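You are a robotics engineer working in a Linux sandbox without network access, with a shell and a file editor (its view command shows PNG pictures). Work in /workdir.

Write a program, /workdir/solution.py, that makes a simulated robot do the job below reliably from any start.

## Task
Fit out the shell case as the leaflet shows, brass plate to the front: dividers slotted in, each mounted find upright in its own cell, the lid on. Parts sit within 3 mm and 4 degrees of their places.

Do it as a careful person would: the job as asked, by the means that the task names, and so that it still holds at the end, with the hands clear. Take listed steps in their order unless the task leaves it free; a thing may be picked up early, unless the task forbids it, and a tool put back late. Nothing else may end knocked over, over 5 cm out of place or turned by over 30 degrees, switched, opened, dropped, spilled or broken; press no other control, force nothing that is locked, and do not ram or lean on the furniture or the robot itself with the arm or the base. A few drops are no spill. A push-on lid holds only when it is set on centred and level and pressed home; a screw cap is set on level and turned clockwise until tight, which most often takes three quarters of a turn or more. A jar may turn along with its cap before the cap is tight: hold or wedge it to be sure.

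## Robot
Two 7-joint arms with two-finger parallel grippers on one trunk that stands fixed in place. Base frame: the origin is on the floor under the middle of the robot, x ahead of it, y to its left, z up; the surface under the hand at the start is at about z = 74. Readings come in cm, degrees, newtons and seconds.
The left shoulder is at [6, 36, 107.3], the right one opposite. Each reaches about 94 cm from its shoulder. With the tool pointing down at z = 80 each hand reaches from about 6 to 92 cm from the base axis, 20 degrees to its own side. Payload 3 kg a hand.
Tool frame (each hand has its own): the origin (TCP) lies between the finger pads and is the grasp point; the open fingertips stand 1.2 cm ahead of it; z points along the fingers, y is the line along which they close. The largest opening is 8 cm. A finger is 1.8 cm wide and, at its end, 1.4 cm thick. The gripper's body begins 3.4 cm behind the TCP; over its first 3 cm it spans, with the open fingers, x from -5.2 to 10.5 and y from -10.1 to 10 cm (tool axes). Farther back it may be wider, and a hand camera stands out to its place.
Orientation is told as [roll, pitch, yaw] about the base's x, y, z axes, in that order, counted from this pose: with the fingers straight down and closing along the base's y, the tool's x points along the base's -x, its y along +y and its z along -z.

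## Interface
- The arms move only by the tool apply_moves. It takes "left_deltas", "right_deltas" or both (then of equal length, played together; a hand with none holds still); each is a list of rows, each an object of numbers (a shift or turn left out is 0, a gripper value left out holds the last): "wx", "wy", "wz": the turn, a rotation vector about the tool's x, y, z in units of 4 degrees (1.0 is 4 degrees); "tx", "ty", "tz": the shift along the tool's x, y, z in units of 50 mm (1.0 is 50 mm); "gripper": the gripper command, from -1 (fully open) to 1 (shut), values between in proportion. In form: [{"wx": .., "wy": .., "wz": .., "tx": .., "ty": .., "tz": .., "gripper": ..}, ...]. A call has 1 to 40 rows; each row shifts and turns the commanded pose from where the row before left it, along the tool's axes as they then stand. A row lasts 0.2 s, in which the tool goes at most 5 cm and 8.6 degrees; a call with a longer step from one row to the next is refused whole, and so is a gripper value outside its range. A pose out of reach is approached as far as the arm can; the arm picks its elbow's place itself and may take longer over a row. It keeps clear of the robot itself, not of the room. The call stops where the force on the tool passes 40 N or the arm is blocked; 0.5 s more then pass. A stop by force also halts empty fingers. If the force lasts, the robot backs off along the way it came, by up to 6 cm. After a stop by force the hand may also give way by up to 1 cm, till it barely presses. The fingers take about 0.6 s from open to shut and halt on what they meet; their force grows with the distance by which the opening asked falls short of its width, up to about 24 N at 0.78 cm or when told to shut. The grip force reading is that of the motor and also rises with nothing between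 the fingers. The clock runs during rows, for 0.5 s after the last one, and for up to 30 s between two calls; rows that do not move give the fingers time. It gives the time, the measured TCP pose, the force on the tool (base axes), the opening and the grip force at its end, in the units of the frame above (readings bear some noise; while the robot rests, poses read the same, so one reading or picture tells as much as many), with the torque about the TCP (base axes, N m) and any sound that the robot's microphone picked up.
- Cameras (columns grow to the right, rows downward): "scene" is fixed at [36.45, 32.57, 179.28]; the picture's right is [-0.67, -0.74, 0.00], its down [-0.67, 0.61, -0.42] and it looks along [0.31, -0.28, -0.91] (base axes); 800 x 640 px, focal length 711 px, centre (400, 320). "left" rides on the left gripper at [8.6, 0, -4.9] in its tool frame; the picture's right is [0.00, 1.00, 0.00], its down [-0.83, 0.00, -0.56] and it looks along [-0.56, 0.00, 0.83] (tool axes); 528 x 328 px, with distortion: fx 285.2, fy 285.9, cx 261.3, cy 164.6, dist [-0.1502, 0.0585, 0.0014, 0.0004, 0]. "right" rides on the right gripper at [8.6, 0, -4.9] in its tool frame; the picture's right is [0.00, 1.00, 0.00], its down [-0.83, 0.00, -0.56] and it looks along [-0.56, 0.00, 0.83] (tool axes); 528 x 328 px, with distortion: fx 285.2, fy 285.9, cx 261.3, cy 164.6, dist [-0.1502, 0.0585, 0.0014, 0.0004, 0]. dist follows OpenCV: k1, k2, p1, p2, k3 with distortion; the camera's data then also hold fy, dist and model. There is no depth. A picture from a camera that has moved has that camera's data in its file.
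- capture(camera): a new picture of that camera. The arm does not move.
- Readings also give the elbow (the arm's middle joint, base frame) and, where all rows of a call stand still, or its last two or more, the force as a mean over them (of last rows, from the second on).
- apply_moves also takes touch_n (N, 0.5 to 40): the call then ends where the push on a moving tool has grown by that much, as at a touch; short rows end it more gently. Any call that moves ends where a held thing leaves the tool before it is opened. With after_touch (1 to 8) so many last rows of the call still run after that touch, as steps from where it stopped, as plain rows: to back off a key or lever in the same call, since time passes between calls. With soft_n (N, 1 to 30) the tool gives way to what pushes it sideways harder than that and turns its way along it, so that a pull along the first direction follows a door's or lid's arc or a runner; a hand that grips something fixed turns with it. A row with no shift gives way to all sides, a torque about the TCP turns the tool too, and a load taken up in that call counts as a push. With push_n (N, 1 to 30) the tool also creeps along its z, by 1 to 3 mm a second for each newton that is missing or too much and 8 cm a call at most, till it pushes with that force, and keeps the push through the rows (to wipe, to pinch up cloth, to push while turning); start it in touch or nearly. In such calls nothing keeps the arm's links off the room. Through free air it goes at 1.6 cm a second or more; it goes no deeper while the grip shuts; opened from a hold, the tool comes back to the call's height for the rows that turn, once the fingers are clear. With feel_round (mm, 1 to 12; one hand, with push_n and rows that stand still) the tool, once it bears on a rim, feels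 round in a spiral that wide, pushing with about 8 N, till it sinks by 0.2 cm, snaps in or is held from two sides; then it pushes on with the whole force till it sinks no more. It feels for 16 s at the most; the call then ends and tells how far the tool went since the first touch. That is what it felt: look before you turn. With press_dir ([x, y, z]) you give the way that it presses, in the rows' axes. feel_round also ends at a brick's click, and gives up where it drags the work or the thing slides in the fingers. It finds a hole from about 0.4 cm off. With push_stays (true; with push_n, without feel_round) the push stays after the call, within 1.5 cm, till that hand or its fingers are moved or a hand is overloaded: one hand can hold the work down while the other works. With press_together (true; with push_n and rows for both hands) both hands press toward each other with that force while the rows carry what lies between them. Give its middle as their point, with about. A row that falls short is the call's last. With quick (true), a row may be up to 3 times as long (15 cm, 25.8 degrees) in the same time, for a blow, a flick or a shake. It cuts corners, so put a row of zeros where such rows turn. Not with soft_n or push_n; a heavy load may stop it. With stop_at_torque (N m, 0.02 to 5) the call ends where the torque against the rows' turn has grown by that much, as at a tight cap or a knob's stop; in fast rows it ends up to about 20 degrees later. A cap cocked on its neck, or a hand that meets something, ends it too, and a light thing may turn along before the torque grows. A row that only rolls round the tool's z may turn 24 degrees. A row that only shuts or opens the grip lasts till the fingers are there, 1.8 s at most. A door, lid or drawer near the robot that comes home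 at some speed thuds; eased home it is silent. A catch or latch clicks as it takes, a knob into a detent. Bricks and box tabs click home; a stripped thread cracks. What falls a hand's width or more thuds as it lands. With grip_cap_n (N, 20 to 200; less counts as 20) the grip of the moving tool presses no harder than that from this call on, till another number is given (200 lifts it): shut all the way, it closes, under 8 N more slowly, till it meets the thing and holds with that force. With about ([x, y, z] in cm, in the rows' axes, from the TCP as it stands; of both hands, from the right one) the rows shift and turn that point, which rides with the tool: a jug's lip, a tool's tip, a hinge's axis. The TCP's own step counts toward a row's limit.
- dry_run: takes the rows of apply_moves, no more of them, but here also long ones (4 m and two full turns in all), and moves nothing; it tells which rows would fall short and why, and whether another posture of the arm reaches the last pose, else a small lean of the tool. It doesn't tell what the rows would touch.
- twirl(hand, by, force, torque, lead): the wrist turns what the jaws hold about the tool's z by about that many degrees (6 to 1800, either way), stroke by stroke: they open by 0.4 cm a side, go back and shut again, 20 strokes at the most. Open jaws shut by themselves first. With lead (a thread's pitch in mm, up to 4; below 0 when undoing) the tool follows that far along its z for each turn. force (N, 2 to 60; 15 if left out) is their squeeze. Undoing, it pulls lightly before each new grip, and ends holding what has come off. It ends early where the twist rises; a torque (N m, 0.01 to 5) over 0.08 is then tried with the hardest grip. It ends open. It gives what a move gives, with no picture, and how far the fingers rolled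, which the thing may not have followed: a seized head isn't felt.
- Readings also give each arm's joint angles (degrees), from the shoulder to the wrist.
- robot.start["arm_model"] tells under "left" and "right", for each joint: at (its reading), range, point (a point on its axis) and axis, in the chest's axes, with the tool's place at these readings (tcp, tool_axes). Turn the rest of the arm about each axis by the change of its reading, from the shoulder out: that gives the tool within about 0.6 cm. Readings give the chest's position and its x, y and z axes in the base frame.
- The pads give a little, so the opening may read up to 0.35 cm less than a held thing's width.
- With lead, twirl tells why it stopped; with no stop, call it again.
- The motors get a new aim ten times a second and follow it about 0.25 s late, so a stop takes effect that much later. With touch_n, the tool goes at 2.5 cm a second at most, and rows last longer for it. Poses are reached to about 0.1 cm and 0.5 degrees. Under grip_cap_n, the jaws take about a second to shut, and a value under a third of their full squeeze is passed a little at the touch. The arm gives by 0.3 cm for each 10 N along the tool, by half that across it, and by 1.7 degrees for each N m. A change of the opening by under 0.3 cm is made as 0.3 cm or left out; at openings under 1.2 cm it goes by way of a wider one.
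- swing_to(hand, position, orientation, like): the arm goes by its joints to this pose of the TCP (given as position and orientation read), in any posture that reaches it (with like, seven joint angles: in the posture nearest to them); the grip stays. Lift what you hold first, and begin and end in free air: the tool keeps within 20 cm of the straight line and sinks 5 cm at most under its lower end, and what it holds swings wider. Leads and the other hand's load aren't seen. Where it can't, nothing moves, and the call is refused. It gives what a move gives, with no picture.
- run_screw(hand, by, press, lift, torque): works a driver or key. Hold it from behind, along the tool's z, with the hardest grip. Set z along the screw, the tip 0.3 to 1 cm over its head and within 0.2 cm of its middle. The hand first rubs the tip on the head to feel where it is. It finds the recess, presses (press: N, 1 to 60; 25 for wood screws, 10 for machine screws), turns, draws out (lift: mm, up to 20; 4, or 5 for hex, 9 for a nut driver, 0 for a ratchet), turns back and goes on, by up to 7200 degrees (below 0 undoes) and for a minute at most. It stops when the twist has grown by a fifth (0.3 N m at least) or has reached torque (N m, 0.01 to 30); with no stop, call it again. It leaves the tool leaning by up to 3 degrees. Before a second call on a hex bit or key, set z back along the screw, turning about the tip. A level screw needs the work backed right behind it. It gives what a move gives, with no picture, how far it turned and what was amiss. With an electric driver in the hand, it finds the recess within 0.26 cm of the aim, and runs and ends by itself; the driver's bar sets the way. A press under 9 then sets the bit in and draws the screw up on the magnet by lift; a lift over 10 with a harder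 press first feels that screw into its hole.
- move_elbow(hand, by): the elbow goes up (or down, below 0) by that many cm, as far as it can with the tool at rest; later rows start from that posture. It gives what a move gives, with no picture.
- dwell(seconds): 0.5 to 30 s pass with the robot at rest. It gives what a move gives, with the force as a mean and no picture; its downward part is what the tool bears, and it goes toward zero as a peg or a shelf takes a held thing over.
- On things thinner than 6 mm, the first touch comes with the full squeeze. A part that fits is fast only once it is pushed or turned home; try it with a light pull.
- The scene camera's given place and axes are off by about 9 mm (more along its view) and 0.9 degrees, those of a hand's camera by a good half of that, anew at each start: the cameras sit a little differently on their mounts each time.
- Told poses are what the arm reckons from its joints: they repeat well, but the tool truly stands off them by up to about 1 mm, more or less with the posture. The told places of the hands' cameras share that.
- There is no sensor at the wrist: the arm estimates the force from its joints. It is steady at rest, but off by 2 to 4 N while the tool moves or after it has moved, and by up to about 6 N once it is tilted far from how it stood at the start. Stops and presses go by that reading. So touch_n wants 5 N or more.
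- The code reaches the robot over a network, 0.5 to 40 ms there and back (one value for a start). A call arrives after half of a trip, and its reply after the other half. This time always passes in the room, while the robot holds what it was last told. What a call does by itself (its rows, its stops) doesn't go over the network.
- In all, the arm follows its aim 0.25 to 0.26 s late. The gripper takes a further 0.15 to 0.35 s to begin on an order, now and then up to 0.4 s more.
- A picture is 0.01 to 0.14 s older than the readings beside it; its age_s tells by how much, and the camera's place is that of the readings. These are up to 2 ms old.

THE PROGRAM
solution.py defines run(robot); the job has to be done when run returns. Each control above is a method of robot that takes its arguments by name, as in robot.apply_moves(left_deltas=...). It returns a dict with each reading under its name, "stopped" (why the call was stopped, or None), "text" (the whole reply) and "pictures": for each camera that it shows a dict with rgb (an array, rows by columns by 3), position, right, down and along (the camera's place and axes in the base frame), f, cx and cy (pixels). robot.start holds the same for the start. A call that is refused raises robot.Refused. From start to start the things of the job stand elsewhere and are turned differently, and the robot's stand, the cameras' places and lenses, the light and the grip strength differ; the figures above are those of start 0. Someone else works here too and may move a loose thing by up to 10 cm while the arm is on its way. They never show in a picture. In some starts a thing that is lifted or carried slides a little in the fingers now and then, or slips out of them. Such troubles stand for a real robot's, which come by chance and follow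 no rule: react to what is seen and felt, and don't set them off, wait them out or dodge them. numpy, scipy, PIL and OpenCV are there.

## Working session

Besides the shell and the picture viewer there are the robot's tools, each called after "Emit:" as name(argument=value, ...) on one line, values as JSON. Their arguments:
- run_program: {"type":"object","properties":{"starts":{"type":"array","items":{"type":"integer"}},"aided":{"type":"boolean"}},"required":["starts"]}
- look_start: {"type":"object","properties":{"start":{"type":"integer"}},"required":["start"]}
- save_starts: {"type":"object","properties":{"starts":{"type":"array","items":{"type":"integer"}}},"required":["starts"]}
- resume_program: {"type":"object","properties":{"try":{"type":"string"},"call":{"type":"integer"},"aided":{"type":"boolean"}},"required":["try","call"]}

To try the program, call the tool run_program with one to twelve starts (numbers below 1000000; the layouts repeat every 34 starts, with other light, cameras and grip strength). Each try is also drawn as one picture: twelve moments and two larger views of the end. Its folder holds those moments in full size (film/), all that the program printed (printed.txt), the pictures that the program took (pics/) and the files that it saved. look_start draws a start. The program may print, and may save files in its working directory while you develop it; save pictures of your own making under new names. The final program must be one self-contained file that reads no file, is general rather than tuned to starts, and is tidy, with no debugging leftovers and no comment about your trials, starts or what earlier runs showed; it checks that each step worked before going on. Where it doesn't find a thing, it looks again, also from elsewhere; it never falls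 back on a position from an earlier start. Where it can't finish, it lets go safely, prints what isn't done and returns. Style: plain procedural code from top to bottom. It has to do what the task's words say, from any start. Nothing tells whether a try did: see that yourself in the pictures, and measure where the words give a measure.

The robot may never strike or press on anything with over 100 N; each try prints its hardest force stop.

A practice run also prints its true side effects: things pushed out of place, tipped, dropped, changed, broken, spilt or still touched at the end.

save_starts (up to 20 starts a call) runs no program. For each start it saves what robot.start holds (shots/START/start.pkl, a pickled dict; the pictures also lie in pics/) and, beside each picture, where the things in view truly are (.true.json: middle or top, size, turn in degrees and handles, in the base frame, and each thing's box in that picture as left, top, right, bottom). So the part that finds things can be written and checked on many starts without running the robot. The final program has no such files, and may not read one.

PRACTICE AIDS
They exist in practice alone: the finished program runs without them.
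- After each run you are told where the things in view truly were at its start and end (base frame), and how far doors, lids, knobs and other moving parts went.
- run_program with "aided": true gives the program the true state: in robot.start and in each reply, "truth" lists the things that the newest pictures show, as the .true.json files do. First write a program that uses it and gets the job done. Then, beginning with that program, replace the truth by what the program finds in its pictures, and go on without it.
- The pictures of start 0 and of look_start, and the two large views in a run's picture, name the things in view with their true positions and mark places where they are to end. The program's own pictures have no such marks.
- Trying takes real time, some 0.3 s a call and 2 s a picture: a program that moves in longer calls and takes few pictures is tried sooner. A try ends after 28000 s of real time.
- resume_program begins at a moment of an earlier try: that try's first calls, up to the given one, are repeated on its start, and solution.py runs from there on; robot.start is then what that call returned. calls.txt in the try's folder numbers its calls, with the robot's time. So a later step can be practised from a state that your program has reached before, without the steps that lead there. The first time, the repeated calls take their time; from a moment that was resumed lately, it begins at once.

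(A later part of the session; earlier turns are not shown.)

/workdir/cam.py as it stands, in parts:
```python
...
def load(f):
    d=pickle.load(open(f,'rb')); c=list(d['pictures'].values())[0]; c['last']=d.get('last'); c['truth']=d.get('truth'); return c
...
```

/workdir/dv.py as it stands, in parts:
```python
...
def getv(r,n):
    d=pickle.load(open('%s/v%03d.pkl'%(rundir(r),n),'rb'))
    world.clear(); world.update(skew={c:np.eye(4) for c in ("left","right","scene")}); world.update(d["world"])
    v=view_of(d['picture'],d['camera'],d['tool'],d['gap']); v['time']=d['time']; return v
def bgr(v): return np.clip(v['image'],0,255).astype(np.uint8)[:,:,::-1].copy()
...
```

```bash
cd /workdir && cat src/f_survey.py; cat e24.py full.py; cat lg.sh rs.py
```

```text
# ---------------------------------------------------------------- searching the table

WORK_MIDDLE, WORK_HALF = (70.0, 0.0), (30.0, 66.0)


def table_map(view, height, grain):
    """The work area at this height as seen from above: points, colours, and what is in sight."""
    points = plane_points(flat_pose((*WORK_MIDDLE, height)), WORK_HALF, grain)
    return (points, *top_view(view, points))


def is_teal(colours):
    red, green, blue = np.moveaxis(tints(colours), -1, 0)
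    return (blue - red > 0.05) & (green - red > 0.05) & (np.abs(blue - green) < 0.09)


def pattern_scores(values, grain, half, patterns, yaws):
    """For each point of a map, how well it matches all patterns of (x, y) at best, and at which yaw."""
    local = plane_points(np.eye(4), (half, half), grain)
    best, best_yaw = np.full(values.shape, -np.inf), np.zeros(values.shape)
    for yaw in yaws:
        x, y, _ = np.moveaxis(local @ turned(UP * yaw), -1, 0)
        score = np.min([cv2.filter2D(values.astype(np.float32), -1, pattern.astype(np.float32),
                                     borderType=cv2.BORDER_CONSTANT) for pattern in patterns(x, y)], 0)
        best_yaw[score > best], best = yaw, np.maximum(score, best)
    return best, best_yaw


def evenly(mask):
    return mask / mask.sum()


def peaks(scores, points, least, spacing, count):
    """Indices of the highest scores that lie apart from each other."""
    scores, found = scores.copy(), []
    while len(found) < count and scores.max() > least:
        found.append(np.unravel_index(scores.argmax(), scores.shape))
        scores[np.linalg.norm(points - points[found[-1]], axis=-1) < spacing] = -np.inf
    return found


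def frame_pattern(x, y):
    beyond = np.maximum(np.abs(x) - CASE_HALF[0], np.abs(y) - CASE_HALF[1])
    return [evenly((beyond < 0.2) & (beyond > -1.8)) - evenly((beyond < -4) | ((beyond > 1.5) & (beyond < 2.5)))]


def spot_frames(view):
    """Rough poses, but for quarter turns, of the teal frames in a view: "case", and "lid" with its knob."""
    points, colours, seen = table_map(view, TABLE + 2.3, 0.4)
    scores, yaws = pattern_scores(is_teal(colours) & seen, 0.4, 19, frame_pattern, range(-90, 90, 3))
    frames = {}
    for index in peaks(scores, points, 0.45, 15, 2):
        pose = flat_pose((*points[index][:2], TABLE), wrapped(yaws[index], 90))
        tint = tints(top_view(view, plane_points(at_height(pose, TABLE + 4), (2.4, 2.4), 0.15))[0])
        brass = (tint[..., 2] < 0.75 * np.median(tint[..., 2])) & (tint[..., 1] > 0.65 * tint[..., 0])
        frames.setdefault("lid" if brass.mean() > 0.02 else "case", pose)
    return frames


def spot_finds(view):
    """Rough poses of the finds that a view shows, by name."""
    points, colours, seen = table_map(view, TABLE + 2.2, 0.2)
    plain = seen & ~is_teal(colours)
    if plain.sum() < 100:
        return {}
    value = colours.max(-1)
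    level = np.percentile(value[plain], 60)
    dark = np.clip((0.57 - value / level) / 0.15, 0, 1) * plain
    radius = np.linalg.norm(plane_points(np.eye(4), (3.2, 3.2), 0.2), axis=-1)

    def mean(values, inner, outer):
        return cv2.filter2D(values.astype(np.float32), -1, evenly((radius >= inner) & (radius < outer)))

    shell = mean(colours * (1.02 - dark)[..., None], 0, 1) / mean(1.02 - dark, 0, 1)[..., None]
    looks = np.dstack([tints(shell), shell.max(-1) / level, mean(dark, 1.1, 2.1), mean(dark, 2.6, 3.1)])
    misses = [(looks - FIND_LOOKS[name]) / LOOKS_SPREAD / (1.7 if "glass" in name else 1) for name in FINDS]
    likeness = np.dstack([-np.minimum(miss ** 2, LOOKS_MOST).sum(-1) for miss in misses])
    likeness[mean(seen, 0, 1.7) < 0.95] = -99
    likeness[likeness < likeness.max(-1, keepdims=True) - 3] = -99
    found = {}
    for name, scores in zip(FINDS, np.moveaxis(likeness, -1, 0)):
        for index in peaks(scores, points, -13, 3, 3):
            pose = flat_pose((*points[index][:2], TABLE + BOARD_THICK))
            width = pixels_for(view, pose, 1.2)
            pose, share, _ = fit_outline([view], pose, round_outline(name), (0, 0, 0, 1, 1, 0),
                                         (width, width / 2, width / 4 + 2), slack=width / (3 if "scallop" in name else 6))
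            score = scores[np.linalg.norm((points - pose[:3, 3])[..., :2], axis=-1) < 0.35].max(initial=-99)
            view.setdefault("dbg", []).append((name, pose, share, score, 0)); view["looks"] = looks, points
            if share + score / 50 > 0.55:
                found[name] = pose
                break
    return found


def pixels_for(view, pose, length):
    return length * view["focal"][0] / np.linalg.norm(pose[:3, 3] - view["pose"][:3, 3])


def greyness(colours, warmest):
    return np.clip((warmest - warmth(colours)) / 0.04, 0, 1) * (warmth(colours) > 0)


def divider_patterns(kind):
    def patterns(x, y):
        beyond = np.abs(y) - DIVIDER_LENGTH[kind] / 2
        line, ends = (np.abs(x) < 0.35) & (beyond < 0), (np.abs(x) < 0.35) & (np.abs(beyond - 1.2) < 0.9)
        return [evenly(line) - 0.7 * evenly((beyond < 0) & (np.abs(x - side) < 0.3)) - 0.3 * evenly(ends)
                for side in (-2.4, 2.4)]
    return patterns


def spot_dividers(view, kind):
    """Poses of the dividers of a kind that stand upright in their holders, the nearest first."""
    points, colours, seen = table_map(view, TABLE + 2.4, 0.25)
    grey = np.where(seen, greyness(colours, 0.125) - 0.5, 0)
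    matches = {each: pattern_scores(grey, 0.25, 14, divider_patterns(each), np.arange(-90, 90, 2.0))
               for each in DIVIDER_LENGTH}
    scores, yaws = matches[kind]
    best = np.max([match[0] for match in matches.values()], 0)
    tried, found = [], []
    for index in peaks(best, points, 0.75, 3.5, 14):
        pose = flat_pose((*points[index][:2], TABLE + BOARD_THICK), yaws[index])
        if any(abs((inverse(other) @ pose)[0, 3]) < 2.5 and apart(other, pose)[0] < 15 for other in tried):
            continue
        tried.append(pose)
        width = pixels_for(view, pose, 1.2)
        pose, share, _ = fit_outline([view], pose, divider_outline(kind), (0, 0, 2, 1, 1, 0), (width, width / 2, 3, 2))
        if scores[index] == best[index] and share > 0.6 and beyond_edge(world["case"], CASE_HALF, pose[:3, 3]) > 0:
            found.append(pose)
    return sorted(found, key=lambda pose: pose[0, 3])


def grey_view(view, grey_boxes, screens):
    """The view bright where it shows a divider's grey, and blind to the boxes round other grey things."""
    red, green, blue = np.moveaxis(tints(cv2.GaussianBlur(view["image"], (0, 0), 0.7)), -1, 0)
    grey = np.min([(0.1 - red + blue) / 0.02, (red - blue) / 0.02, (0.028 - green + (red + blue) / 2) / 0.008], 0)
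    mask = open_pixels(view).copy()
    for pose, half in grey_boxes:
        pixels = project(view, carried(pose, np.array(list(product((-1, 1), repeat=3))) * np.add(half, 0.12)))
        cv2.fillConvexPoly(mask, cv2.convexHull(pixels.round().astype(np.int32)), 0)
    return dict(view, image=np.dstack([50 + 50 * np.clip(grey, -1, 1)] * 3), open=mask, screens=screens)


def grey_votes(views, points):
    """For a grid of points, how many of the grey views show grey there and how many something else."""
    votes = np.zeros((2, *points.shape[:2]))
    for view in views:
        colours, seen = top_view(view, points)
        seen &= ~hidden(points.reshape(-1, 3), view["pose"][:3, 3], view["screens"]).reshape(seen.shape)
        votes += seen * np.array([colours[..., 0] / 100, 1 - colours[..., 0] / 100])
    return votes


def grey_bars(views, kind, point):
    """Rough poses of the middles of grey bars, as long as a divider, that the grey views show near a point."""
    ground, heights = plane_points(flat_pose((*point[:2], TABLE)), (21, 21), 0.3), np.arange(0.2, 8, 0.4)
    votes = np.array([grey_votes(views, ground + UP * height) for height in heights])
    grey = np.clip(votes[:, 0] / 2 - 2 * votes[:, 1], 0, 1.5)
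    scores, yaws = pattern_scores(np.minimum(grey.max(0), 1) ** 2, 0.3, 13.5, divider_patterns(kind), np.arange(-90, 90, 2.0))
    bars = []
    for index in peaks(scores, ground, 0.25, 3, 3):
        pose = flat_pose(ground[index], yaws[index])
        across, along, _ = np.moveaxis(carried(inverse(pose), ground), -1, 0)
        level, *cell = np.nonzero((grey > 0.7) & (np.abs(across) < 1.5) & (np.abs(along) < DIVIDER_LENGTH[kind] / 2))
        if len(level) > 50:
            slope, height = np.polyfit(along[tuple(cell)], heights[level], 1)
            bars.append(nudged(pose, (np.degrees(np.arctan(slope)), 0, 0, np.median(across[tuple(cell)]), 0, height)))
    return bars


def notch_contrast(views, kind, pose):
    """How much the places where a divider has its notches differ from its face beside them."""
    aside, height = NOTCHES[kind]
    contrast = 0.0
    for view, side in product(views, (-1, 1)):
        eye = unit(carried(inverse(pose), view["pose"][:3, 3]))
        face = pose @ pose_of((np.sign(eye[0]) * DIVIDER_THICK / 2, side * aside, height), turned((90, 0, 0)) @ turned((0, 90, 0)))
        colours, seen = top_view(view, plane_points(face, (1.2, 0.3), 0.1))
        line = np.log(colours + 4).mean(0)
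        contrast += seen.all() * abs(eye[0]) * np.linalg.norm(line - np.median(line, 0), axis=1)[8:-8].max()
    return contrast


def fit_grey_slab(greys, half, guess, spread, widths):
    """Fits a box to the grey views; gives how well it then explains them, and the pose of its middle."""
    middle, share, _ = fit_outline(greys, guess, lambda eye: slab_outline(eye, half), spread, widths)
    grey, other = grey_votes(greys, plane_points(nudged(middle, (0, 90, 0, 0, 0, 0)), half[:0:-1] - 0.2, 0.2)).mean((1, 2))
    print("   bar", ps(guess), ps(middle), "share %.2f grey %.2f other %.2f" % (share, grey, other))
    return share * min(grey, 1) + (grey - 3 * other) / 3, middle


def spot_loose_divider(views, slot, point):
    """The pose of a divider that sits in a slot, or stands, lies or leans near a point, if the views show one."""
    kind = slot[0]
    seated, half = divider_box(kind, slot_pose(slot))
    greys = [grey_view(view, grey_things(), obstacles()) for view in views]
    fits = [fit_grey_slab(greys, half, nudged(bar, (0, roll, 0, 0, 0, 0)), (2, 12, 2, 1, 1, 1), (12, 8, 5, 3, 2))
            for bar in grey_bars(greys, kind, point) for roll in range(0, 180, 30)]
    score, seated = fit_grey_slab(greys, half, seated, (0.1, 0.3, 0.1, 0.05, 0.1, 0.05), (3, 2))
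    print("   slot %.2f" % score, "best %.2f" % max([fit[0] for fit in fits], default=0))
    if score > 1:
        fits = [fit for fit in fits if apart(fit[1], seated)[0] < 3] + [(score + 0.2, seated)]
    score, middle = max(fits, key=lambda fit: fit[0], default=(0, seated))
    poses = [nudged(middle, (0, flip, 0, 0, 0, 0)) @ pose_of(-UP * half[2]) for flip in (0, 180)]
    print("   score %.2f" % score, ["%.2f" % notch_contrast(views, kind, pose) for pose in poses])
    return max(poses, key=lambda pose: notch_contrast(views, kind, pose) + 4 * pose[2, 2]) if score > 0.8 else None
def do_job():
    global grid_outline
    look_round(); tidy_finds(); mark("looked")
    draw_work_near(); mark("drawn")
    _inject.update(rng=np.random.default_rng(int(abs(world["case"][0, 3]) * 1e4) % 10000), p=1.0, span=(7, 19))
    try:
        for slot in SLOTS:
            _inject["left"] = 1
            slot_divider(slot)
    except Trouble as t:
        print("Stopped:", t); let_go(); grid_outline = case_outline
    mark("slotted")
    put_case_back()
    _inject.update(left=1, span=(16, 30))
    put_lid_on(); mark("shut")
def put_work_back(): pass
def run(robot):
    try:
        _run(_Counter(robot))
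        mark("end")
    except Exception:
        import traceback; traceback.print_exc(file=__import__("sys").stdout)
    print("\n" * 2500)
#!/bin/bash
# usage: lg.sh RUNDIR FROMPATTERN [excluded regex]
grep -v '^$' runs/$1/printed.txt | awk -v pat="$2" '$0~pat{p=1} p' | grep -v "^   bar\|step\|check_case\|hover\|^MARK slip${3:+\\|$3}" | sed 's/np.float64//g; s/; the commanded pose is now.*//; s/stopped in row [0-9]* ([a-z]* hand): the force on the tool/STOP/; s/F \[/[/' | cut -c1-${W:-170}
"""summary of runs: python3 rs.py 035 [-v]"""
import sys,glob,re
for r in sorted(glob.glob('/workdir/runs/%s*'%sys.argv[1])):
    L=[l.rstrip() for l in open(r+'/printed.txt') if l.strip()]
    print('==',r.split('/')[-1],' '.join('%s:%s'%(l.split()[1],l.split()[3]) for l in L if l.startswith('MARK')), '| relays',sum(l.startswith('relay') for l in L),'drags',sum('dragged' in l for l in L),'div',sum(l.startswith('divider') for l in L),'gauges',sum('on wall' in l for l in L),'lid',sum('lid down' in l for l in L))
    for i,l in enumerate(L):
        if l.startswith(('EVENT','Stopped')): print('  ',l[:175].replace("stopped in row","row").replace("; the commanded pose is now the measured one",""))
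        if l.startswith('Traceback'): print('\n'.join(L[i:][-7:]))
```

```bash
cd /workdir && cat src/i_finds.py; cat ed.py; ls runs | tail -12
```

```text
# ---------------------------------------------------------------- the finds

def cell_pose(name):
    row, column = divmod(FINDS.index(name), 3)
    return nudged(world["case"], (0, 0, 0, (1 - row) * CELL_PITCH[0], (1 - column) * CELL_PITCH[1], CASE_FLOOR))


def nearest_board(point):
    return min(world["boards"].values(), key=lambda board: beyond_edge(board, BOARD_HALF, point))


def off_board(pose):
    return beyond_edge(nearest_board(pose[:3, 3]), BOARD_HALF, pose[:3, 3])


def resting(pose):
    """How a find lies at this place: on a board, on the table, or leaning on a board's edge."""
    point, board = pose[:3, 3], nearest_board(pose[:3, 3])
    over = off_board(pose)
    if beyond_edge(world["case"], CASE_INSIDE, point) < 0:
        return flat_pose((*point[:2], TABLE + CASE_FLOOR), yaw_of(pose))
    if over < 0 or over > MOUNT_RADIUS:
        return flat_pose((*point[:2], TABLE + BOARD_THICK * (over < 0)), yaw_of(pose))
    downhill = unit(np.array([beyond_edge(board, BOARD_HALF, point + 0.01 * axis) - over for axis in np.eye(3)]))
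    slope = np.arctan(BOARD_THICK / (over + 0.95 * MOUNT_RADIUS))
    return pose_of((*point[:2], TABLE + MOUNT_RADIUS * np.sin(slope)),
                   turned(np.degrees(slope) * np.cross(UP, downhill)) @ turned(UP * yaw_of(pose)))


def measure_find(view, name, pose):
    """A find's pose from a view from above, if it is there."""
    for _ in range(2):
        pose = fit_outline([view], resting(pose), round_outline(name), (0, 0, 0, 1, 1, 0), (12, 8, 6))[0]
        pose, share = fit_find(view, name, pose, find_outline(name))
    print("   measure", name, view["n"], ps(pose), round(share, 2), "off %.1f" % off_board(pose))
    return resting(pose) if share > 0.55 else None


def locate_find(name):
    """Looks at a loose find from above, seeking it first if need be; notes its neighbours too."""
    for _ in range(4):
        if name not in world["finds"]:
            world["finds"][name] = seek(f"the {name}", "right", beside_case("right"),
                                        lambda view: note_finds(view).get(name))
        rough = world["finds"].pop(name)
        view = look_from_above(nearer_hand(rough[:3, 3]), rough[:3, 3])
        if name in note_finds(view) and apart(world["finds"][name], rough)[0] < 1.5:
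            pose = measure_find(view, name, world["finds"].pop(name))
            if pose is not None:
                world["finds"][name] = pose
                return pose
    raise Trouble(f"the {name} cannot be made out")


def find_hold(yaw):
    return tool_pose(UP * FIND_GRIP, yaw)


def ways_into_cell(name, pose):
    """Hands and grips that take a find from a pose straight to its cell, each with its merit."""
    turns = range(0, 360, 72) if name in FIVEFOLD else (0,)
    ways = []
    for hand, turn, yaw in product(SIDE, turns, CELL_YAWS):
        twist = SCALLOP_TWIST * ("scallop" in name and wrapped(yaw, 180) > 0)
        start = nudged(pose, (0, 0, turn - twist, 0, 0, 0))
        pick, place = start @ find_hold(yaw), cell_pose(name) @ find_hold(yaw)
        if min(spare_reach(hand, pick), spare_reach(hand, place)) > 0.7:
            swing = abs(tool_angles(hand, pick)[1] - tool_angles(hand, place)[1])
            ways.append((min(room_round(pick, FIND_GAP, name), 0.8) - swing / 1000 - 0.2 * (twist > 0), hand, start, find_hold(yaw)))
    return sorted(ways, key=lambda way: -way[0])


def ease_into_cell(name, pose):
    """The merit of the best way from a pose to the find's cell; below 0 if there is none."""
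    ways = ways_into_cell(name, pose) if tilt_of(pose) < 1 and abs(off_board(pose)) > 0.5 else []
    return ways[0][0] if ways else -1.0


def way_to_free_spot(name, pose):
    """A hand, a grip and a clear spot on a board from which a find can go on to its cell."""
    grips = [(min(room_round(pose @ find_hold(yaw), FIND_GAP, name), 0.8), hand, find_hold(yaw))
             for hand in SIDE for yaw in range(0, 360, 10) if spare_reach(hand, pose @ find_hold(yaw)) > 0.7]
    if not grips:
        raise Trouble(f"the {name} is out of reach")
    _, hand, hold = max(grips, key=lambda grip: grip[0] + 0.02 * (grip[1] == nearer_hand(pose[:3, 3])))
    placers = [each for each in SIDE if any(spare_reach(each, cell_pose(name) @ find_hold(yaw)) > 0.7 for yaw in CELL_YAWS)]
    others = np.array([other[:3, 3] for each, other in world["finds"].items() if each != name] + [(0, 0, 0)])
    board = nearest_board(pose[:3, 3])
    spots = []
    for point in plane_points(nudged(board, (0, 0, 0, -5, 0, BOARD_THICK)), (9.5, 10.5), 0.5).reshape(-1, 3):
        free = min(np.linalg.norm((others - point)[:, :2], axis=1).min(), beyond_edge(world["case"], CASE_HALF, point) + 1.3)
        onward = any(spare_reach(each, tool_pose(point + UP * FIND_GRIP, bearing(each, point))) > 1.5 for each in placers)
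        spots.append((min(free, 6.6) + 2 * (onward and free > 4.8) - 0.01 * np.linalg.norm(point - pose[:3, 3]), point))
    for _, point in sorted(spots, key=lambda spot: -spot[0])[:200]:
        goals = [flat_pose(point, yaw_of(pose) + turn) for turn in sorted(range(-180, 180, 15), key=abs)]
        goals = [goal for goal in goals if spare_reach(hand, goal @ hold) > 0.7 and room_round(goal @ hold, FIND_GAP, name) > 0.35]
        if goals:
            return hand, hold, max(goals, key=lambda goal: min(ease_into_cell(name, goal), 0.5))
    raise Trouble(f"there is no room to set the {name} down")


def take_find(hand, name, pose, hold):
    """Grips a find and lifts it; gives the tool's pose on it, or None if it was not where it had been."""
    set_gap(hand, FIND_GAP)
    hover = pose @ pose_of(UP * 3.0) @ hold
    travel(hand, hover)
    view = look(hand)
    seen, share, _ = fit_outline([view], pose, mount_outline, (0, 0, 0, 0.3, 0.3, 0), (14, 8, 4, 3))
    print("   hover", view["n"], ps(inverse(pose) @ seen), round(share, 2))
    if share < 0.35 or apart(seen, pose)[0] > 0.5:
        return None
    if not move(hand, seen @ pose_of(UP * 2.5) @ hold, seen @ hold, step=0.5, touch_n=TOUCH):
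        st(hand, "touched")
        rise(hand, CLEAR)
        return None
    settle(hand, seen @ hold)
    gap = set_gap(hand, 0)
    st(hand, "gripped")
    if not 3.4 < gap < 4.3:
        set_gap(hand, FIND_GAP)
        rise(hand, CLEAR)
        return None
    grip = inverse(tool_now(hand)) @ seen
    grip[1, 3] = 0
    rise(hand, FIND_CARRY)
    return inverse(grip)


def set_find_down(hand, hold, spots):
    """Sets the held find on the first of the spots where nothing lies under it."""
    for spot in spots:
        rise(hand, FIND_CARRY)
        travel(hand, at_height(spot @ hold, FIND_CARRY), FIND_CARRY, step=3)
        move(hand, shifted(spot @ hold, -0.2 * UP), step=0.3, touch_n=TOUCH)
        st(hand, "set down")
        if (tool_now(hand) - spot @ hold)[2, 3] < 0.7:
            break
    set_gap(hand, FIND_GAP)
    rise(hand, CLEAR)
    return spot


def lower_into_cell(hand, name, hold):
    """Lets the held find down as far as the fingers fit into its cell, and lets it go."""
    hover_over_case(hand, lambda: cell_pose(name) @ hold, FIND_CARRY, lambda tool: []); pt(name)
    tips = TIPS_IN_MIDDLE if name == FINDS[4] else TIPS_AT_WALL
    goal = at_height(cell_pose(name) @ hold, TABLE + CASE_FLOOR + tips + FINGERTIP)
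    above = at_height(goal, TABLE + CASE_HEIGHT + FINGERTIP + 0.2)
    move(hand, above, step=0.5, touch_n=TOUCH)
    settle(hand, above)
    ok = creep(hand, goal, step=0.4)
    settle(hand, goal, 0.04, 2)
    print("   in cell", ok, ps(hold @ inverse(goal) @ tool_now(hand) @ inverse(hold)), reading(hand, "wrist_force"), reading(hand, "finger_gap"))
    set_gap(hand, max(reading(hand, "finger_gap") + 0.2, 3.86))
    print("   opened", ps(hold @ inverse(goal) @ tool_now(hand) @ inverse(hold)), reading(hand, "wrist_force"), reading(hand, "finger_gap"))
    rise(hand, FIND_CARRY, step=0.4)


def find_in_cell(view, name):
    """A find's pose in its cell, if the view shows it there; its mount is lost in the shade."""
    cell = cell_pose(name)
    points = plane_points(shifted(cell, UP * RIM_HEIGHT), (3.8, 4.2), 0.06)
    colours = top_view(view, points)[0]
    likeness = (np.log(colours.max(-1) + 4) if name in PALE else
                -10 * np.linalg.norm(tints(colours) - FIND_LOOKS[name][:3], axis=-1))

    def rim(x, y):
        beyond = beyond_rim(name, x + 1j * y)
        return [evenly(np.abs(beyond + 0.2) < 0.17) - evenly(np.abs(beyond - 0.12) < 0.09)]

    scores, _ = pattern_scores(likeness, 0.06, 2.3, rim, range(0, 360, 6))
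    scores[beyond_edge(cell, (1.2, 1.6), points) > 0] = -np.inf
    pose = flat_pose((*points.reshape(-1, 3)[scores.argmax(), :2], cell[2, 3]), yaw_of(cell))
    pose, share = fit_find(view, name, pose, shell_outline(name))
    print("   CELL", name, view.get("n"), ps(inverse(cell) @ pose), "score %.2f share %.2f" % (scores.max(), share))
    return flat_pose((*pose[:2, 3], cell[2, 3]), yaw_of(pose)) if share > 0.5 else None


def see_in_cell(hand, name):
    """The pose of a find in its cell, or None if it does not show there."""
    view = look_from_above(hand, cell_pose(name)[:3, 3])
    if not check_case(view):
        see_case(hand)
        view = look_from_above(hand, cell_pose(name)[:3, 3])
    pose = find_in_cell(view, name); pt(name)
    return pose


def slide_fingers(hand, goal):
    """Brings pressing fingers to the goal's place and yaw, at the height that they press at."""
    for gain in (1.0, 0.7, 0.7, 0.7):
        now = tool_now(hand)
        shift, turn = (goal - now)[:3, 3] * (1, 1, 0), wrapped(tool_angles(hand, goal)[1] - tool_angles(hand, now)[1])
        if np.linalg.norm(shift) < 0.03 and abs(turn) < 0.3:
            return
        aim = shifted(world["aim"][hand], gain * shift) @ flat_pose((0, 0, 0), -gain * turn)
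        if not move(hand, aim, step=0.06, rest=2, touch_n=JAM):
            return


def room_in_cell(name, spot):
    """How far the shut fingertips at a spot may move before they come too near a side of the find's cell."""
    corners = list(product((-FINGER_HALF, FINGER_HALF), (-FINGER_THICK, FINGER_THICK), (0,)))
    return -beyond_edge(cell_pose(name), CELL_HALF, carried(spot, corners)).max() - 0.12


def spots_beside_whelk(pose):
    """The tall whelk would tip under the fingers, so they bear on its mount; gives merits and spots."""
    return [(y / 10, pose @ flat_pose((side * BESIDE_WHELK, y, 0))) for side in (-1, 1) for y in (1.2, 0.8, 0.4)]


def spots_behind(name, pose, shift):
    """Spots behind the top of a find from which the fingers drive it along a shift, with their merits."""
    spots = []
    for angle, less in product(range(-60, 61, 6), np.arange(0, 0.9, 0.1)):
        way = turned(UP * angle) @ unit(shift) @ pose[:3, :3]
        back = FINGER_HALF + 0.7 - 0.3 * way[0] * (name.split()[-1] in HINGE) - less
        spots.append((np.cos(np.radians(angle)) - 2 * less, pose @ flat_pose(-back * way, heading(way))))
    return spots


def press_on_find(name, spot):
    """Presses the shut fingertips on a find at a spot; gives the hand and whether they bear on it."""
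    pose_over = [spot @ tool_pose(UP * (CASE_DEPTH + FINGERTIP + 0.3), yaw) for yaw in (0, 180)]
    hand, over = max(product(SIDE, pose_over), key=lambda way: spare_reach(*way))
    travel(hand, shifted(over, UP))
    set_gap(hand, 0.1)
    move(hand, over, step=0.3, touch_n=TOUCH)
    settle(hand, over)
    floor = spot[2, 3] + FINGERTIP
    if creep(hand, at_height(over, floor + SHELL_TOP), 0.5):
        move(hand, at_height(world["aim"][hand], floor + MOUNT_HEIGHT - 0.5), step=0.1, touch_n=TOUCH)
    print("   press", hand, ps(inverse(cell_pose(name)) @ spot), "tips %.2f" % (tool_now(hand)[2, 3] - floor))
    bears = tool_now(hand)[2, 3] - floor < (MOUNT_HEIGHT + 0.3 if "whelk" in name else SHELL_TOP - 0.1)
    if bears:
        move(hand, shifted(world["aim"][hand], -0.3 * UP), step=0.15)
    return hand, bears


def push_find(name, pose, shift):
    """Slides a find in its cell; gives the hand that did it."""
    def merit(entry):
        value, spot = entry
        return value + 20 * min(room_in_cell(name, spot), 0) + 2 * min(room_in_cell(name, shifted(spot, shift)), 0)

    _, spot = max(spots_beside_whelk(pose) if "whelk" in name else spots_behind(name, pose, shift), key=merit)
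    shift = shift + unit(shift) * min(room_in_cell(name, shifted(spot, shift)), 0)
    hand, bears = press_on_find(name, spot)
    if bears:
        slide_fingers(hand, shifted(tool_now(hand), shift))
    return hand


def twist_find(name, pose, turn):
    """Turns a find while sliding it in circles, which frees it from the felt's hold; gives the hand."""
    spots = spots_beside_whelk(pose) if "whelk" in name else [(0, pose)]
    _, spot = max(spots, key=lambda entry: entry[0] + room_in_cell(name, entry[1]))
    radius, count = np.clip(room_in_cell(name, spot), 0.1, 0.4), 12 * int(np.ceil(abs(turn) / 4))
    hand, bears = press_on_find(name, spot)
    aim, pressed = (inverse(pose) @ each for each in (world["aim"][hand], tool_now(hand)))
    way = [pose @ flat_pose(turned(UP * 30 * k)[:, 0] * radius * min(k / 3, (count - k) / 3, 1), turn * k / count) @ aim
           for k in range(1, count + 1)]
    if bears and move(hand, *way, rest=2, touch_n=JAM):
        slide_fingers(hand, pose @ flat_pose((0, 0, 0), turn) @ pressed)
    return hand


def find_error(name, pose):
    """The shift and the turn that would take a find to its place."""
    turn = yaw_of(inverse(pose) @ cell_pose(name))
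    return (cell_pose(name) - pose)[:3, 3], wrapped(turn, 72 if name in FIVEFOLD else 360)


def true_up_find(hand, name):
    """Pushes and twists a find in its cell till it sits right; False if it is not in its cell.

    What the find lags behind the fingers is added the next time.
    """
    shift_lag, turn_lag = -0.08, 0.0
    pose = see_in_cell(hand, name)
    for attempt in range(16):
        if pose is None:
            return False
        shift, turn = find_error(name, pose)
        most_off, most_turn = np.add(FIND_OFF, np.multiply(FIND_OFF_LATER, min(attempt / 6, 1)))
        if np.linalg.norm(shift) < most_off and abs(turn) < most_turn:
            return True
        twisting = abs(turn) >= most_turn and np.linalg.norm(shift) < 0.4
        if twisting:
            hand = twist_find(name, pose, np.clip(turn + np.sign(turn) * turn_lag, -30, 30))
        else:
            hand = push_find(name, pose, shift + unit(shift) * shift_lag)
        print("   preload", (world["aim"][hand] - tool_now(hand))[:3, 3], reading(hand, "wrist_force"))
        move(hand, shifted(world["aim"][hand], 0.8 * UP), step=0.15)
        pose = see_in_cell(hand, name)
        if pose is not None: print("RES", name, "twist" if twisting else "push", "lag %.2f %.1f wanted" % (shift_lag, turn_lag), shift[:2], "%.1f left" % turn, find_error(name, pose)[0][:2], "%.1f" % find_error(name, pose)[1])
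        if pose is not None and twisting:
            turn_lag = np.clip(turn_lag + find_error(name, pose)[1] * np.sign(turn), 0, 6)
        elif pose is not None:
            shift_lag = np.clip(shift_lag + find_error(name, pose)[0] @ unit(shift), -0.12, 0.35)
    print(f"The {name} may sit a little off its place.")
    return pose is not None


def relay_find(name, pose):
    hand, hold, goal = way_to_free_spot(name, pose)
    print("relay", name, hand, ps(goal))
    try:
        hold = take_find(hand, name, pose, hold)
        if hold is not None:
            world["finds"][name] = set_find_down(hand, hold, [goal, pose])
    except Slipped:
        world["finds"][name] = resting(pose_of(tool_now(hand)[:3, 3]))


def tidy_finds():
    """Sets the finds that hang over a board's edge, or lie off it, flat on the board."""
    for name in FINDS:
        for _ in range(3):
            if name in world["finds"] and off_board(world["finds"][name]) < -1.2:
                break
            pose = locate_find(name)
            if off_board(pose) < -0.7:
                break
            relay_find(name, pose)


def place_find(name, may_wait=False):
    """Puts a find into its cell; one that has to be set down and gripped anew may wait for more room."""
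    for _ in range(8):
        pose = locate_find(name)
        if ease_into_cell(name, pose) < (0.3 if may_wait else 0.1):
            if may_wait:
                return
            relay_find(name, pose)
            continue
        merit, hand, start, hold = ways_into_cell(name, pose)[0]
        print("place", name, hand, "merit %.2f" % merit, "yaw %.0f" % yaw_of(hold @ pose_of((0, 0, 0), TOOL_DOWN)))
        try:
            hold = take_find(hand, name, start, hold)
            if hold is None:
                continue
            lower_into_cell(hand, name, hold)
        except Slipped:
            rise(hand, CLEAR)
        left_at = resting(pose_of(tool_now(hand)[:3, 3]))
        if apart(left_at, cell_pose(name))[0] < 6 and true_up_find(hand, name):
            del world["finds"][name]
            world["placed"].append(name)
            return
        world["finds"][name] = left_at
    raise Trouble(f"the {name} is not in its cell")


def place_finds():
    for may_wait, name in product((True, True, False), FINDS):
        if name not in world["placed"]:
            place_find(name, may_wait)
def sub(f,a,b,n=1):
    s=open('/workdir/src/'+f).read(); assert a in s,(f,a); open('/workdir/src/'+f,'w').write(s.replace(a,b,n))
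def func(f,name,new):
    """replace a top-level function"""
    import re
    s=open('/workdir/src/'+f).read()
    m=re.search(r'^def %s\(.*?(?=^\n\n\S|\Z)'%name,s,re.S|re.M); assert m,(f,name)
    open('/workdir/src/'+f,'w').write(s[:m.start()]+new.strip('\n')+'\n'+s[m.end():])
043_start22
043_start23
044_start40
044_start41
044_start42
044_start43
044_start44
044_start45
044_start46
044_start47
044_start48
044_start49
```

```bash
cd /workdir && for s in 40 41 46; do echo == $s; W=150 ./lg.sh 044_start$s "MARK slotted" | head -60; done
```

```text
== 40
MARK slotted call 600 t=969
   shoved left t=987 [58.98 4.52 77.31 | y -0.01 t -0.20 -0.40] [-4.7, -1.2, 3.3] gap 6.98 0.3  
case slid [70.23 4.55 74.00 | y -0.02 t 0.00 0.00] {'case': (3.6899437599497844), 'left': (1.3869774461602589), 'right': (7.3308344827334935)}
lid at [-5.24 30.60 -3.20 | y -1.43 t 0.01 -0.01]
      T glazed case lid [65.0, 35.1, 76.5] -1.0 0
   gripped left t=1009 [65.11 35.19 77.60 | y 46.39 t 0.14 0.00] [0.0, -1.1, 2.1] gap 1.73 31.7  
EVENT injected left [67.40 21.82 84.13 | y 47.09 t 0.21 0.08] gap 0.0
EVENT slip 5 view 97 [67.4  21.82 84.13] glazed case lid [66.3, 27.2, 78.0] y-1 t9; short divider [70.2, 8.1, 76.5] y90 t0
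lid at [-3.89 22.46 -1.72 | y -1.45 t -8.89 -0.23]
      T glazed case lid [66.3, 27.2, 78.0] -1.0 9
   gripped left t=1035 [66.39 27.37 79.05 | y 46.33 t -8.76 -0.04] [0.6, 0.2, 0.3] gap 1.73 32.2  
   held 100 [0.39 0.08 0.74 | y 0.25 t 0.19 -0.08] 0.96 [0.5  0.65 0.32 0.05 0.27 0.05]
      T glazed case lid [70.1, 4.5, 83.0] 0.0 0
   held 101 [0.08 -0.04 0.19 | y 0.37 t -0.61 -0.38] 1.0 [0.6  0.73 0.37 0.05 0.28 0.05]
      T glazed case lid [69.8, 4.4, 80.3] 0.0 0
   lid down False [0.02 -0.04 1.23 | y -0.01 t -0.15 -0.16] left t=1049 [69.81 4.47 81.11 | y 47.29 t 0.27 0.29] [-5.7, 3.8, 20.8] gap 1.73 32.3  
   held 102 [-0.35 0.21 -0.50 | y 1.12 t -0.92 -0.36] 0.85 [0.38 0.47 0.29 0.03 0.04 0.02]
      T glazed case lid [69.8, 4.5, 81.8] 0.0 2
   held 103 [0.22 0.06 0.47 | y -0.07 t 0.36 0.31] 1.0 [0.6  0.79 0.4  0.06 0.28 0.05]
      T glazed case lid [70.1, 4.3, 80.6] 0.0 2
   lid down False [0.20 0.17 1.25 | y 0.02 t 0.21 -0.38] left t=1060 [70.07 4.35 81.16 | y 46.30 t 1.20 0.10] [0.0, 0.0, -1.4] gap 1.76 32.9 STOP chan
   held 104 [-0.10 0.01 -0.26 | y 0.88 t 0.15 0.72] 0.93 [0.53 0.63 0.36 0.05 0.27 0.05]
      T glazed case lid [69.9, 4.1, 83.0] 1.0 2
   held 105 [0.03 -0.05 0.17 | y 0.36 t -0.73 -0.37] 0.88 [0.56 0.76 0.37 0.05 0.28 0.05]
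      T glazed case lid [69.9, 4.2, 80.4] 0.0 2
   lid down False [0.14 -0.04 1.04 | y -0.18 t -0.43 -0.67] left t=1071 [70.09 4.17 81.04 | y 44.80 t 1.13 -0.57] [-0.9, 1.3, 1.3] gap 1.76 31.7 STOP 
lid at [-0.12 -0.45 0.34 | y -0.23 t -1.35 0.06]
      T glazed case lid [70.1, 4.1, 80.0] 0.0 2
   gripped right t=1095 [70.23 4.11 81.14 | y 47.82 t -1.55 -0.08] [-1.3, -1.7, -1.2] gap 1.73 31.6  
   held 108 [0.06 0.05 0.05 | y -0.13 t 0.06 0.05] 1.0 [0.21 0.22 0.11 0.01 0.02 0.01]
      T glazed case lid [70.0, 4.5, 82.6] 0.0 0
   held 109 [0.01 -0.02 0.01 | y -0.01 t 0.01 -0.03] 1.0 [0.21 0.22 0.12 0.01 0.02 0.01]
      T glazed case lid [69.9, 4.4, 80.6] 0.0 0
   lid down True [0.04 0.01 0.09 | y -0.23 t -0.00 -0.05] right t=1110 [70.24 4.54 80.83 | y 47.81 t -0.07 -0.07] [-1.7, -2.8, 6.3] gap 1.73 31.6  
lid at [-0.09 -0.05 0.00 | y 0.03 t 0.04 0.11]
MARK shut call 712 t=1122
MARK end call 713 t=1126
== 41
MARK slotted call 446 t=666
   shoved left t=684 [58.63 4.56 77.31 | y 0.28 t 0.00 -0.20] [-5.5, -1.3, -0.2] gap 7.0 0.7  
case slid [69.90 4.66 74.00 | y 0.24 t 0.00 0.00] {'case': (3.85211419674917), 'left': (0.9372548919206025), 'right': (1.3893863210934683)}
lid at [-4.10 26.17 -3.19 | y 3.64 t 0.02 0.05]
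      T glazed case lid [65.7, 30.8, 76.5] 4.0 0
   gripped left t=705 [65.74 30.76 77.60 | y -44.02 t 0.21 0.22] [-0.7, -1.5, -0.7] gap 1.73 42.1  
EVENT injected left [69.74 4.66 83.94 | y -47.72 t -0.06 0.22] gap 0.0
EVENT slip 5 view 74 [69.74  4.66 83.94] long divider [66.8, 4.6, 76.5] y0 t0; glazed case lid [69.3, 7.6, 80.3] y1 t0
lid at [-0.44 0.45 0.22 | y 1.07 t 0.86 -1.68]
      T glazed case lid [69.3, 7.6, 80.3] 1.0 0
lid at [-0.47 2.98 0.56 | y 0.40 t 0.07 0.48]
      T glazed case lid [69.3, 7.6, 80.3] 1.0 0
   gripped left t=743 [69.31 7.55 81.41 | y -47.42 t 0.15 0.28] [0.1, -0.6, -0.2] gap 1.73 41.8  
   held 80 [0.01 -0.33 -0.04 | y -0.03 t -0.08 -0.78] 0.97 [0.2  0.22 0.16 0.01 0.02 0.01]
      T glazed case lid [69.9, 4.8, 82.9] 0.0 1
   held 81 [-0.01 0.00 0.03 | y -0.10 t 0.10 0.01] 1.0 [0.19 0.2  0.15 0.01 0.02 0.01]
      T glazed case lid [69.9, 5.1, 81.1] 0.0 0
   lid down False [-0.03 0.05 0.33 | y 0.10 t 0.05 -0.20] left t=756 [69.93 5.02 81.14 | y -47.52 t 0.02 0.57] [-0.5, -0.5, -2.8] gap 1.73 41.7 STOP c
   held 82 [0.03 0.06 -0.00 | y -0.30 t 1.57 -0.39] 0.98 [0.18 0.2  0.15 0.01 0.02 0.01]
      T glazed case lid [69.9, 5.0, 82.8] 0.0 1
   held 83 [0.03 -0.01 -0.00 | y -0.08 t 0.12 0.09] 1.0 [0.17 0.19 0.15 0.01 0.01 0.01]
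      T glazed case lid [69.9, 5.0, 80.9] 0.0 1
   lid down False [-0.02 -0.00 0.37 | y -0.16 t 0.34 -0.28] left t=768 [69.91 4.96 81.18 | y -47.42 t -1.38 0.77] [-0.4, 0.9, -1.9] gap 1.73 41.9 STOP
   held 84 [-0.10 -0.14 -0.08 | y -0.13 t 0.66 0.17] 0.92 [0.18 0.22 0.15 0.01 0.02 0.01]
      T glazed case lid [69.8, 5.0, 82.8] 0.0 1
   held 85 [0.02 -0.01 0.01 | y -0.04 t 0.11 0.09] 0.98 [0.17 0.2  0.14 0.01 0.01 0.01]
      T glazed case lid [70.0, 5.2, 81.0] 1.0 1
   lid down False [0.08 0.08 0.27 | y 0.00 t 0.32 -0.19] left t=781 [70.05 5.27 81.15 | y -47.14 t -2.17 0.58] [-1.6, 0.7, -0.3] gap 1.73 41.9 STOP ch
lid at [-0.07 0.56 0.62 | y -0.07 t 1.69 0.99]
      T glazed case lid [70.0, 5.3, 80.0] 0.0 2
   gripped left t=798 [70.15 5.26 81.25 | y -48.32 t 1.28 1.27] [1.1, -1.3, -2.1] gap 1.73 42.3  
   held 88 [0.06 0.09 -0.04 | y -0.15 t 0.33 -1.24] 0.96 [0.18 0.2  0.14 0.01 0.02 0.01]
      T glazed case lid [69.8, 4.7, 82.8] 0.0 1
   held 89 [-0.02 0.01 -0.03 | y 0.06 t -0.06 -0.11] 1.0 [0.18 0.19 0.15 0.01 0.02 0.01]
      T glazed case lid [69.7, 4.7, 81.0] 0.0 0
   lid down False [-0.01 0.00 0.03 | y -0.00 t 0.20 -0.07] left t=813 [70.02 4.57 80.91 | y -47.71 t -0.08 1.28] [-0.7, -0.9, -4.1] gap 1.73 41.6 STOP
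lid at [-0.07 0.02 0.02 | y -0.06 t 0.00 0.15]
MARK shut call 566 t=821
MARK end call 567 t=824
== 46
MARK slotted call 508 t=801
   shoved left t=817 [63.68 4.40 77.35 | y 0.02 t -0.10 -0.50] [-6.7, 2.5, 1.1] gap 6.99 0.2  
case slid [74.87 4.51 74.00 | y 0.21 t 0.00 0.00] {'case': (3.7994731268537976), 'left': (6.7012603162365565), 'right': (8.957167765444652)}
lid at [-10.12 30.97 -3.19 | y -2.17 t 0.02 -0.11]
      T glazed case lid [64.6, 35.4, 76.5] -2.0 0
   gripped left t=839 [64.70 35.37 77.56 | y -50.08 t 0.24 -0.45] [-0.8, 1.5, -3.6] gap 1.73 38.4  
EVENT injected left [74.91 4.45 84.04 | y -47.58 t -0.28 0.15] gap 0.0
EVENT slip 4 view 80 [74.91  4.45 84.04] glazed case lid [74.2, 6.5, 80.3] y0 t0; long divider [78.0, 4.5, 76.5] y0 t0
lid at [0.33 2.98 1.38 | y 90.10 t 0.10 0.44]
      T glazed case lid [74.2, 6.5, 80.3] 0.0 0
lid at [-0.68 3.42 0.98 | y -0.23 t -0.24 2.31]
      T glazed case lid [74.2, 6.5, 80.3] 0.0 0
lid at [-0.71 3.46 0.95 | y -0.33 t -0.25 2.12]
      T glazed case lid [74.2, 6.5, 80.3] 0.0 0
lid at [-0.69 3.50 0.91 | y -0.41 t -0.34 1.96]
      T glazed case lid [74.2, 6.5, 80.3] 0.0 0
Stopped: the lid is not on. Not fitted: a short divider, the pink scallop, the green sea glass, the white sand dollar, the brown cockle, the orange st
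MARK end call 566 t=899
```

```bash
cd /workdir && cat dv.py | head -60; python3 dv.py runs/044_start40 1.0 3 99 100 101 107 108 109
```

```text
import pickle,glob,sys,cv2,numpy as np
def ps(T):
    t, y = tilt_and_yaw(T)
    return "[%.2f %.2f %.2f | y %.2f t %.2f %.2f]" % (*T[:3, 3], y, t[0], t[1])
def lib():
    g={"ps":ps}
    for f in sorted(glob.glob('/workdir/src/[a-z]_*.py')): exec(compile(open(f).read(),f,'exec'),g)
    return g
globals().update({k:v for k,v in lib().items() if not k.startswith('__')})
np.set_printoptions(precision=2, suppress=True, linewidth=160)
def rundir(r): return glob.glob('/workdir/runs/%03d_*'%r)[0] if isinstance(r,int) else r
def getv(r,n):
    d=pickle.load(open('%s/v%03d.pkl'%(rundir(r),n),'rb'))
    world.clear(); world.update(skew={c:np.eye(4) for c in ("left","right","scene")}); world.update(d["world"])
    v=view_of(d['picture'],d['camera'],d['tool'],d['gap']); v['time']=d['time']; return v
def bgr(v): return np.clip(v['image'],0,255).astype(np.uint8)[:,:,::-1].copy()
def ps(T):
    t, y = tilt_and_yaw(T)
    return "[%.2f %.2f %.2f | y %.2f t %.2f %.2f]" % (*T[:3, 3], y, t[0], t[1])
def overlay(v,items,scale=2):
    im=cv2.resize(bgr(v),None,fx=scale,fy=scale,interpolation=cv2.INTER_CUBIC)
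    for pose,outline in items:
        s=find_edges(v,pose,outline,2)
        if not len(s['found']): continue
        u=project(v,carried(pose,s['points'])); m=np.abs(((u-s['pixels'])*s['normals']).sum(1))
        for p,ok in zip(u,s['found']&(m<1.2)):
            cv2.circle(im,tuple(np.round(((p+.5)*scale-.5)*8).astype(int).tolist()),10,(0,255,0) if ok else (0,0,255),-1,cv2.LINE_AA,3)
    return im
def tile(ims,cols,out='/workdir/v/a.png',labels=None):
    h=max(i.shape[0] for i in ims); w=max(i.shape[1] for i in ims)
    ims=[cv2.copyMakeBorder(i,0,h-i.shape[0],0,w-i.shape[1],0) for i in ims]
    for i,l in zip(ims,labels or []): cv2.putText(i,str(l),(4,16),0,0.55,(0,255,255),2)
    while len(ims)%cols: ims.append(np.zeros_like(ims[0]))
    cv2.imwrite(out,np.vstack([np.hstack(ims[i:i+cols]) for i in range(0,len(ims),cols)]))
if __name__=='__main__':
    r=sys.argv[1]; r=int(r) if r.isdigit() else r; sc=float(sys.argv[2]); ns=[int(a) for a in sys.argv[4:]]
    tile([cv2.resize(bgr(getv(r,n)),None,fx=sc,fy=sc,interpolation=cv2.INTER_CUBIC if sc>1 else cv2.INTER_AREA) for n in ns],int(sys.argv[3]),labels=ns)
```

View /workdir/v/a.png

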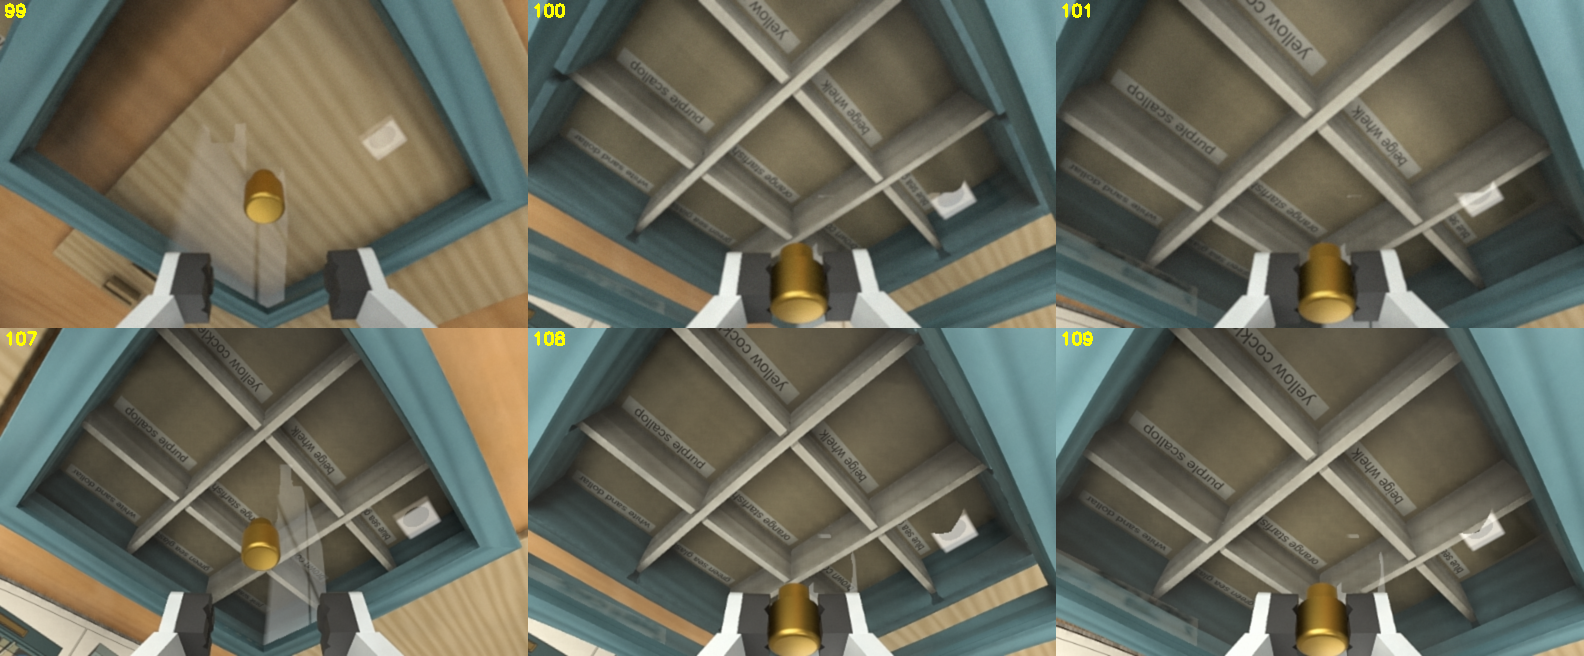

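```bash
cd /workdir && cat > t30.py <<'E'
from dv import *
import re
# views in which the lid was located (before 'lid at'), with truth
out=[]
for r in sorted(glob.glob('runs/042_*')+glob.glob('runs/044_*')):
    L=[l for l in open(r+'/printed.txt') if l.strip()]
    for f in sorted(glob.glob(r+'/v*.pkl')):
        pass
    print(r,len(glob.glob(r+'/v*.pkl')))
d=pickle.load(open('runs/044_start46/v081.pkl','rb')); print(d.keys(), d['world'].keys()); print([t for t in d['world']['truth'] if 'lid' in t['name'] or 'shell case' in t['name']])
E
python3 t30.py | tail -4; python3 dv.py runs/044_start46 1.0 3 81 82 83; cp v/a.png v/b.png; python3 dv.py runs/044_start41 1.0 3 75 76 77; python3 -c "
import cv2,numpy as np,glob
r=sorted(glob.glob('/workdir/runs/042_*'))
from dv import *
ims=[]
for x in r[:3]:
    n=int(sorted(glob.glob(x+'/v*.pkl'))[-1][-7:-4]); ims.append(bgr(getv(x,n)))
cv2.imwrite('v/a.png',np.vstack([cv2.imread('v/b.png'),cv2.imread('v/a.png'),np.hstack(ims)]))"
```

```text
runs/044_start48 123
runs/044_start49 101
dict_keys(['picture', 'camera', 'tool', 'gap', 'world', 'time', 'call']) dict_keys(['holding', 'boards', 'stock', 'finds', 'taken', 'loose', 'slotted', 'placed', 'shut', 'drawn', 'mount', 'skew', 'gains', 'aim', 'truth', 'case', 'lid'])
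[{'name': 'glazed case lid', 'centre': [74.2, 6.5, 80.3], 'size': [23.0, 20.6, 3.4], 'yaw': -90.0, 'tilt': 0, 'foot_top_z': [78.6, 82.0]}, {'name': 'shell case', 'centre': [74.9, 4.5, 76.3], 'size': [23.0, 20.6, 4.6], 'yaw': -90.0, 'tilt': 0, 'foot_top_z': [74.0, 78.6]}]
```

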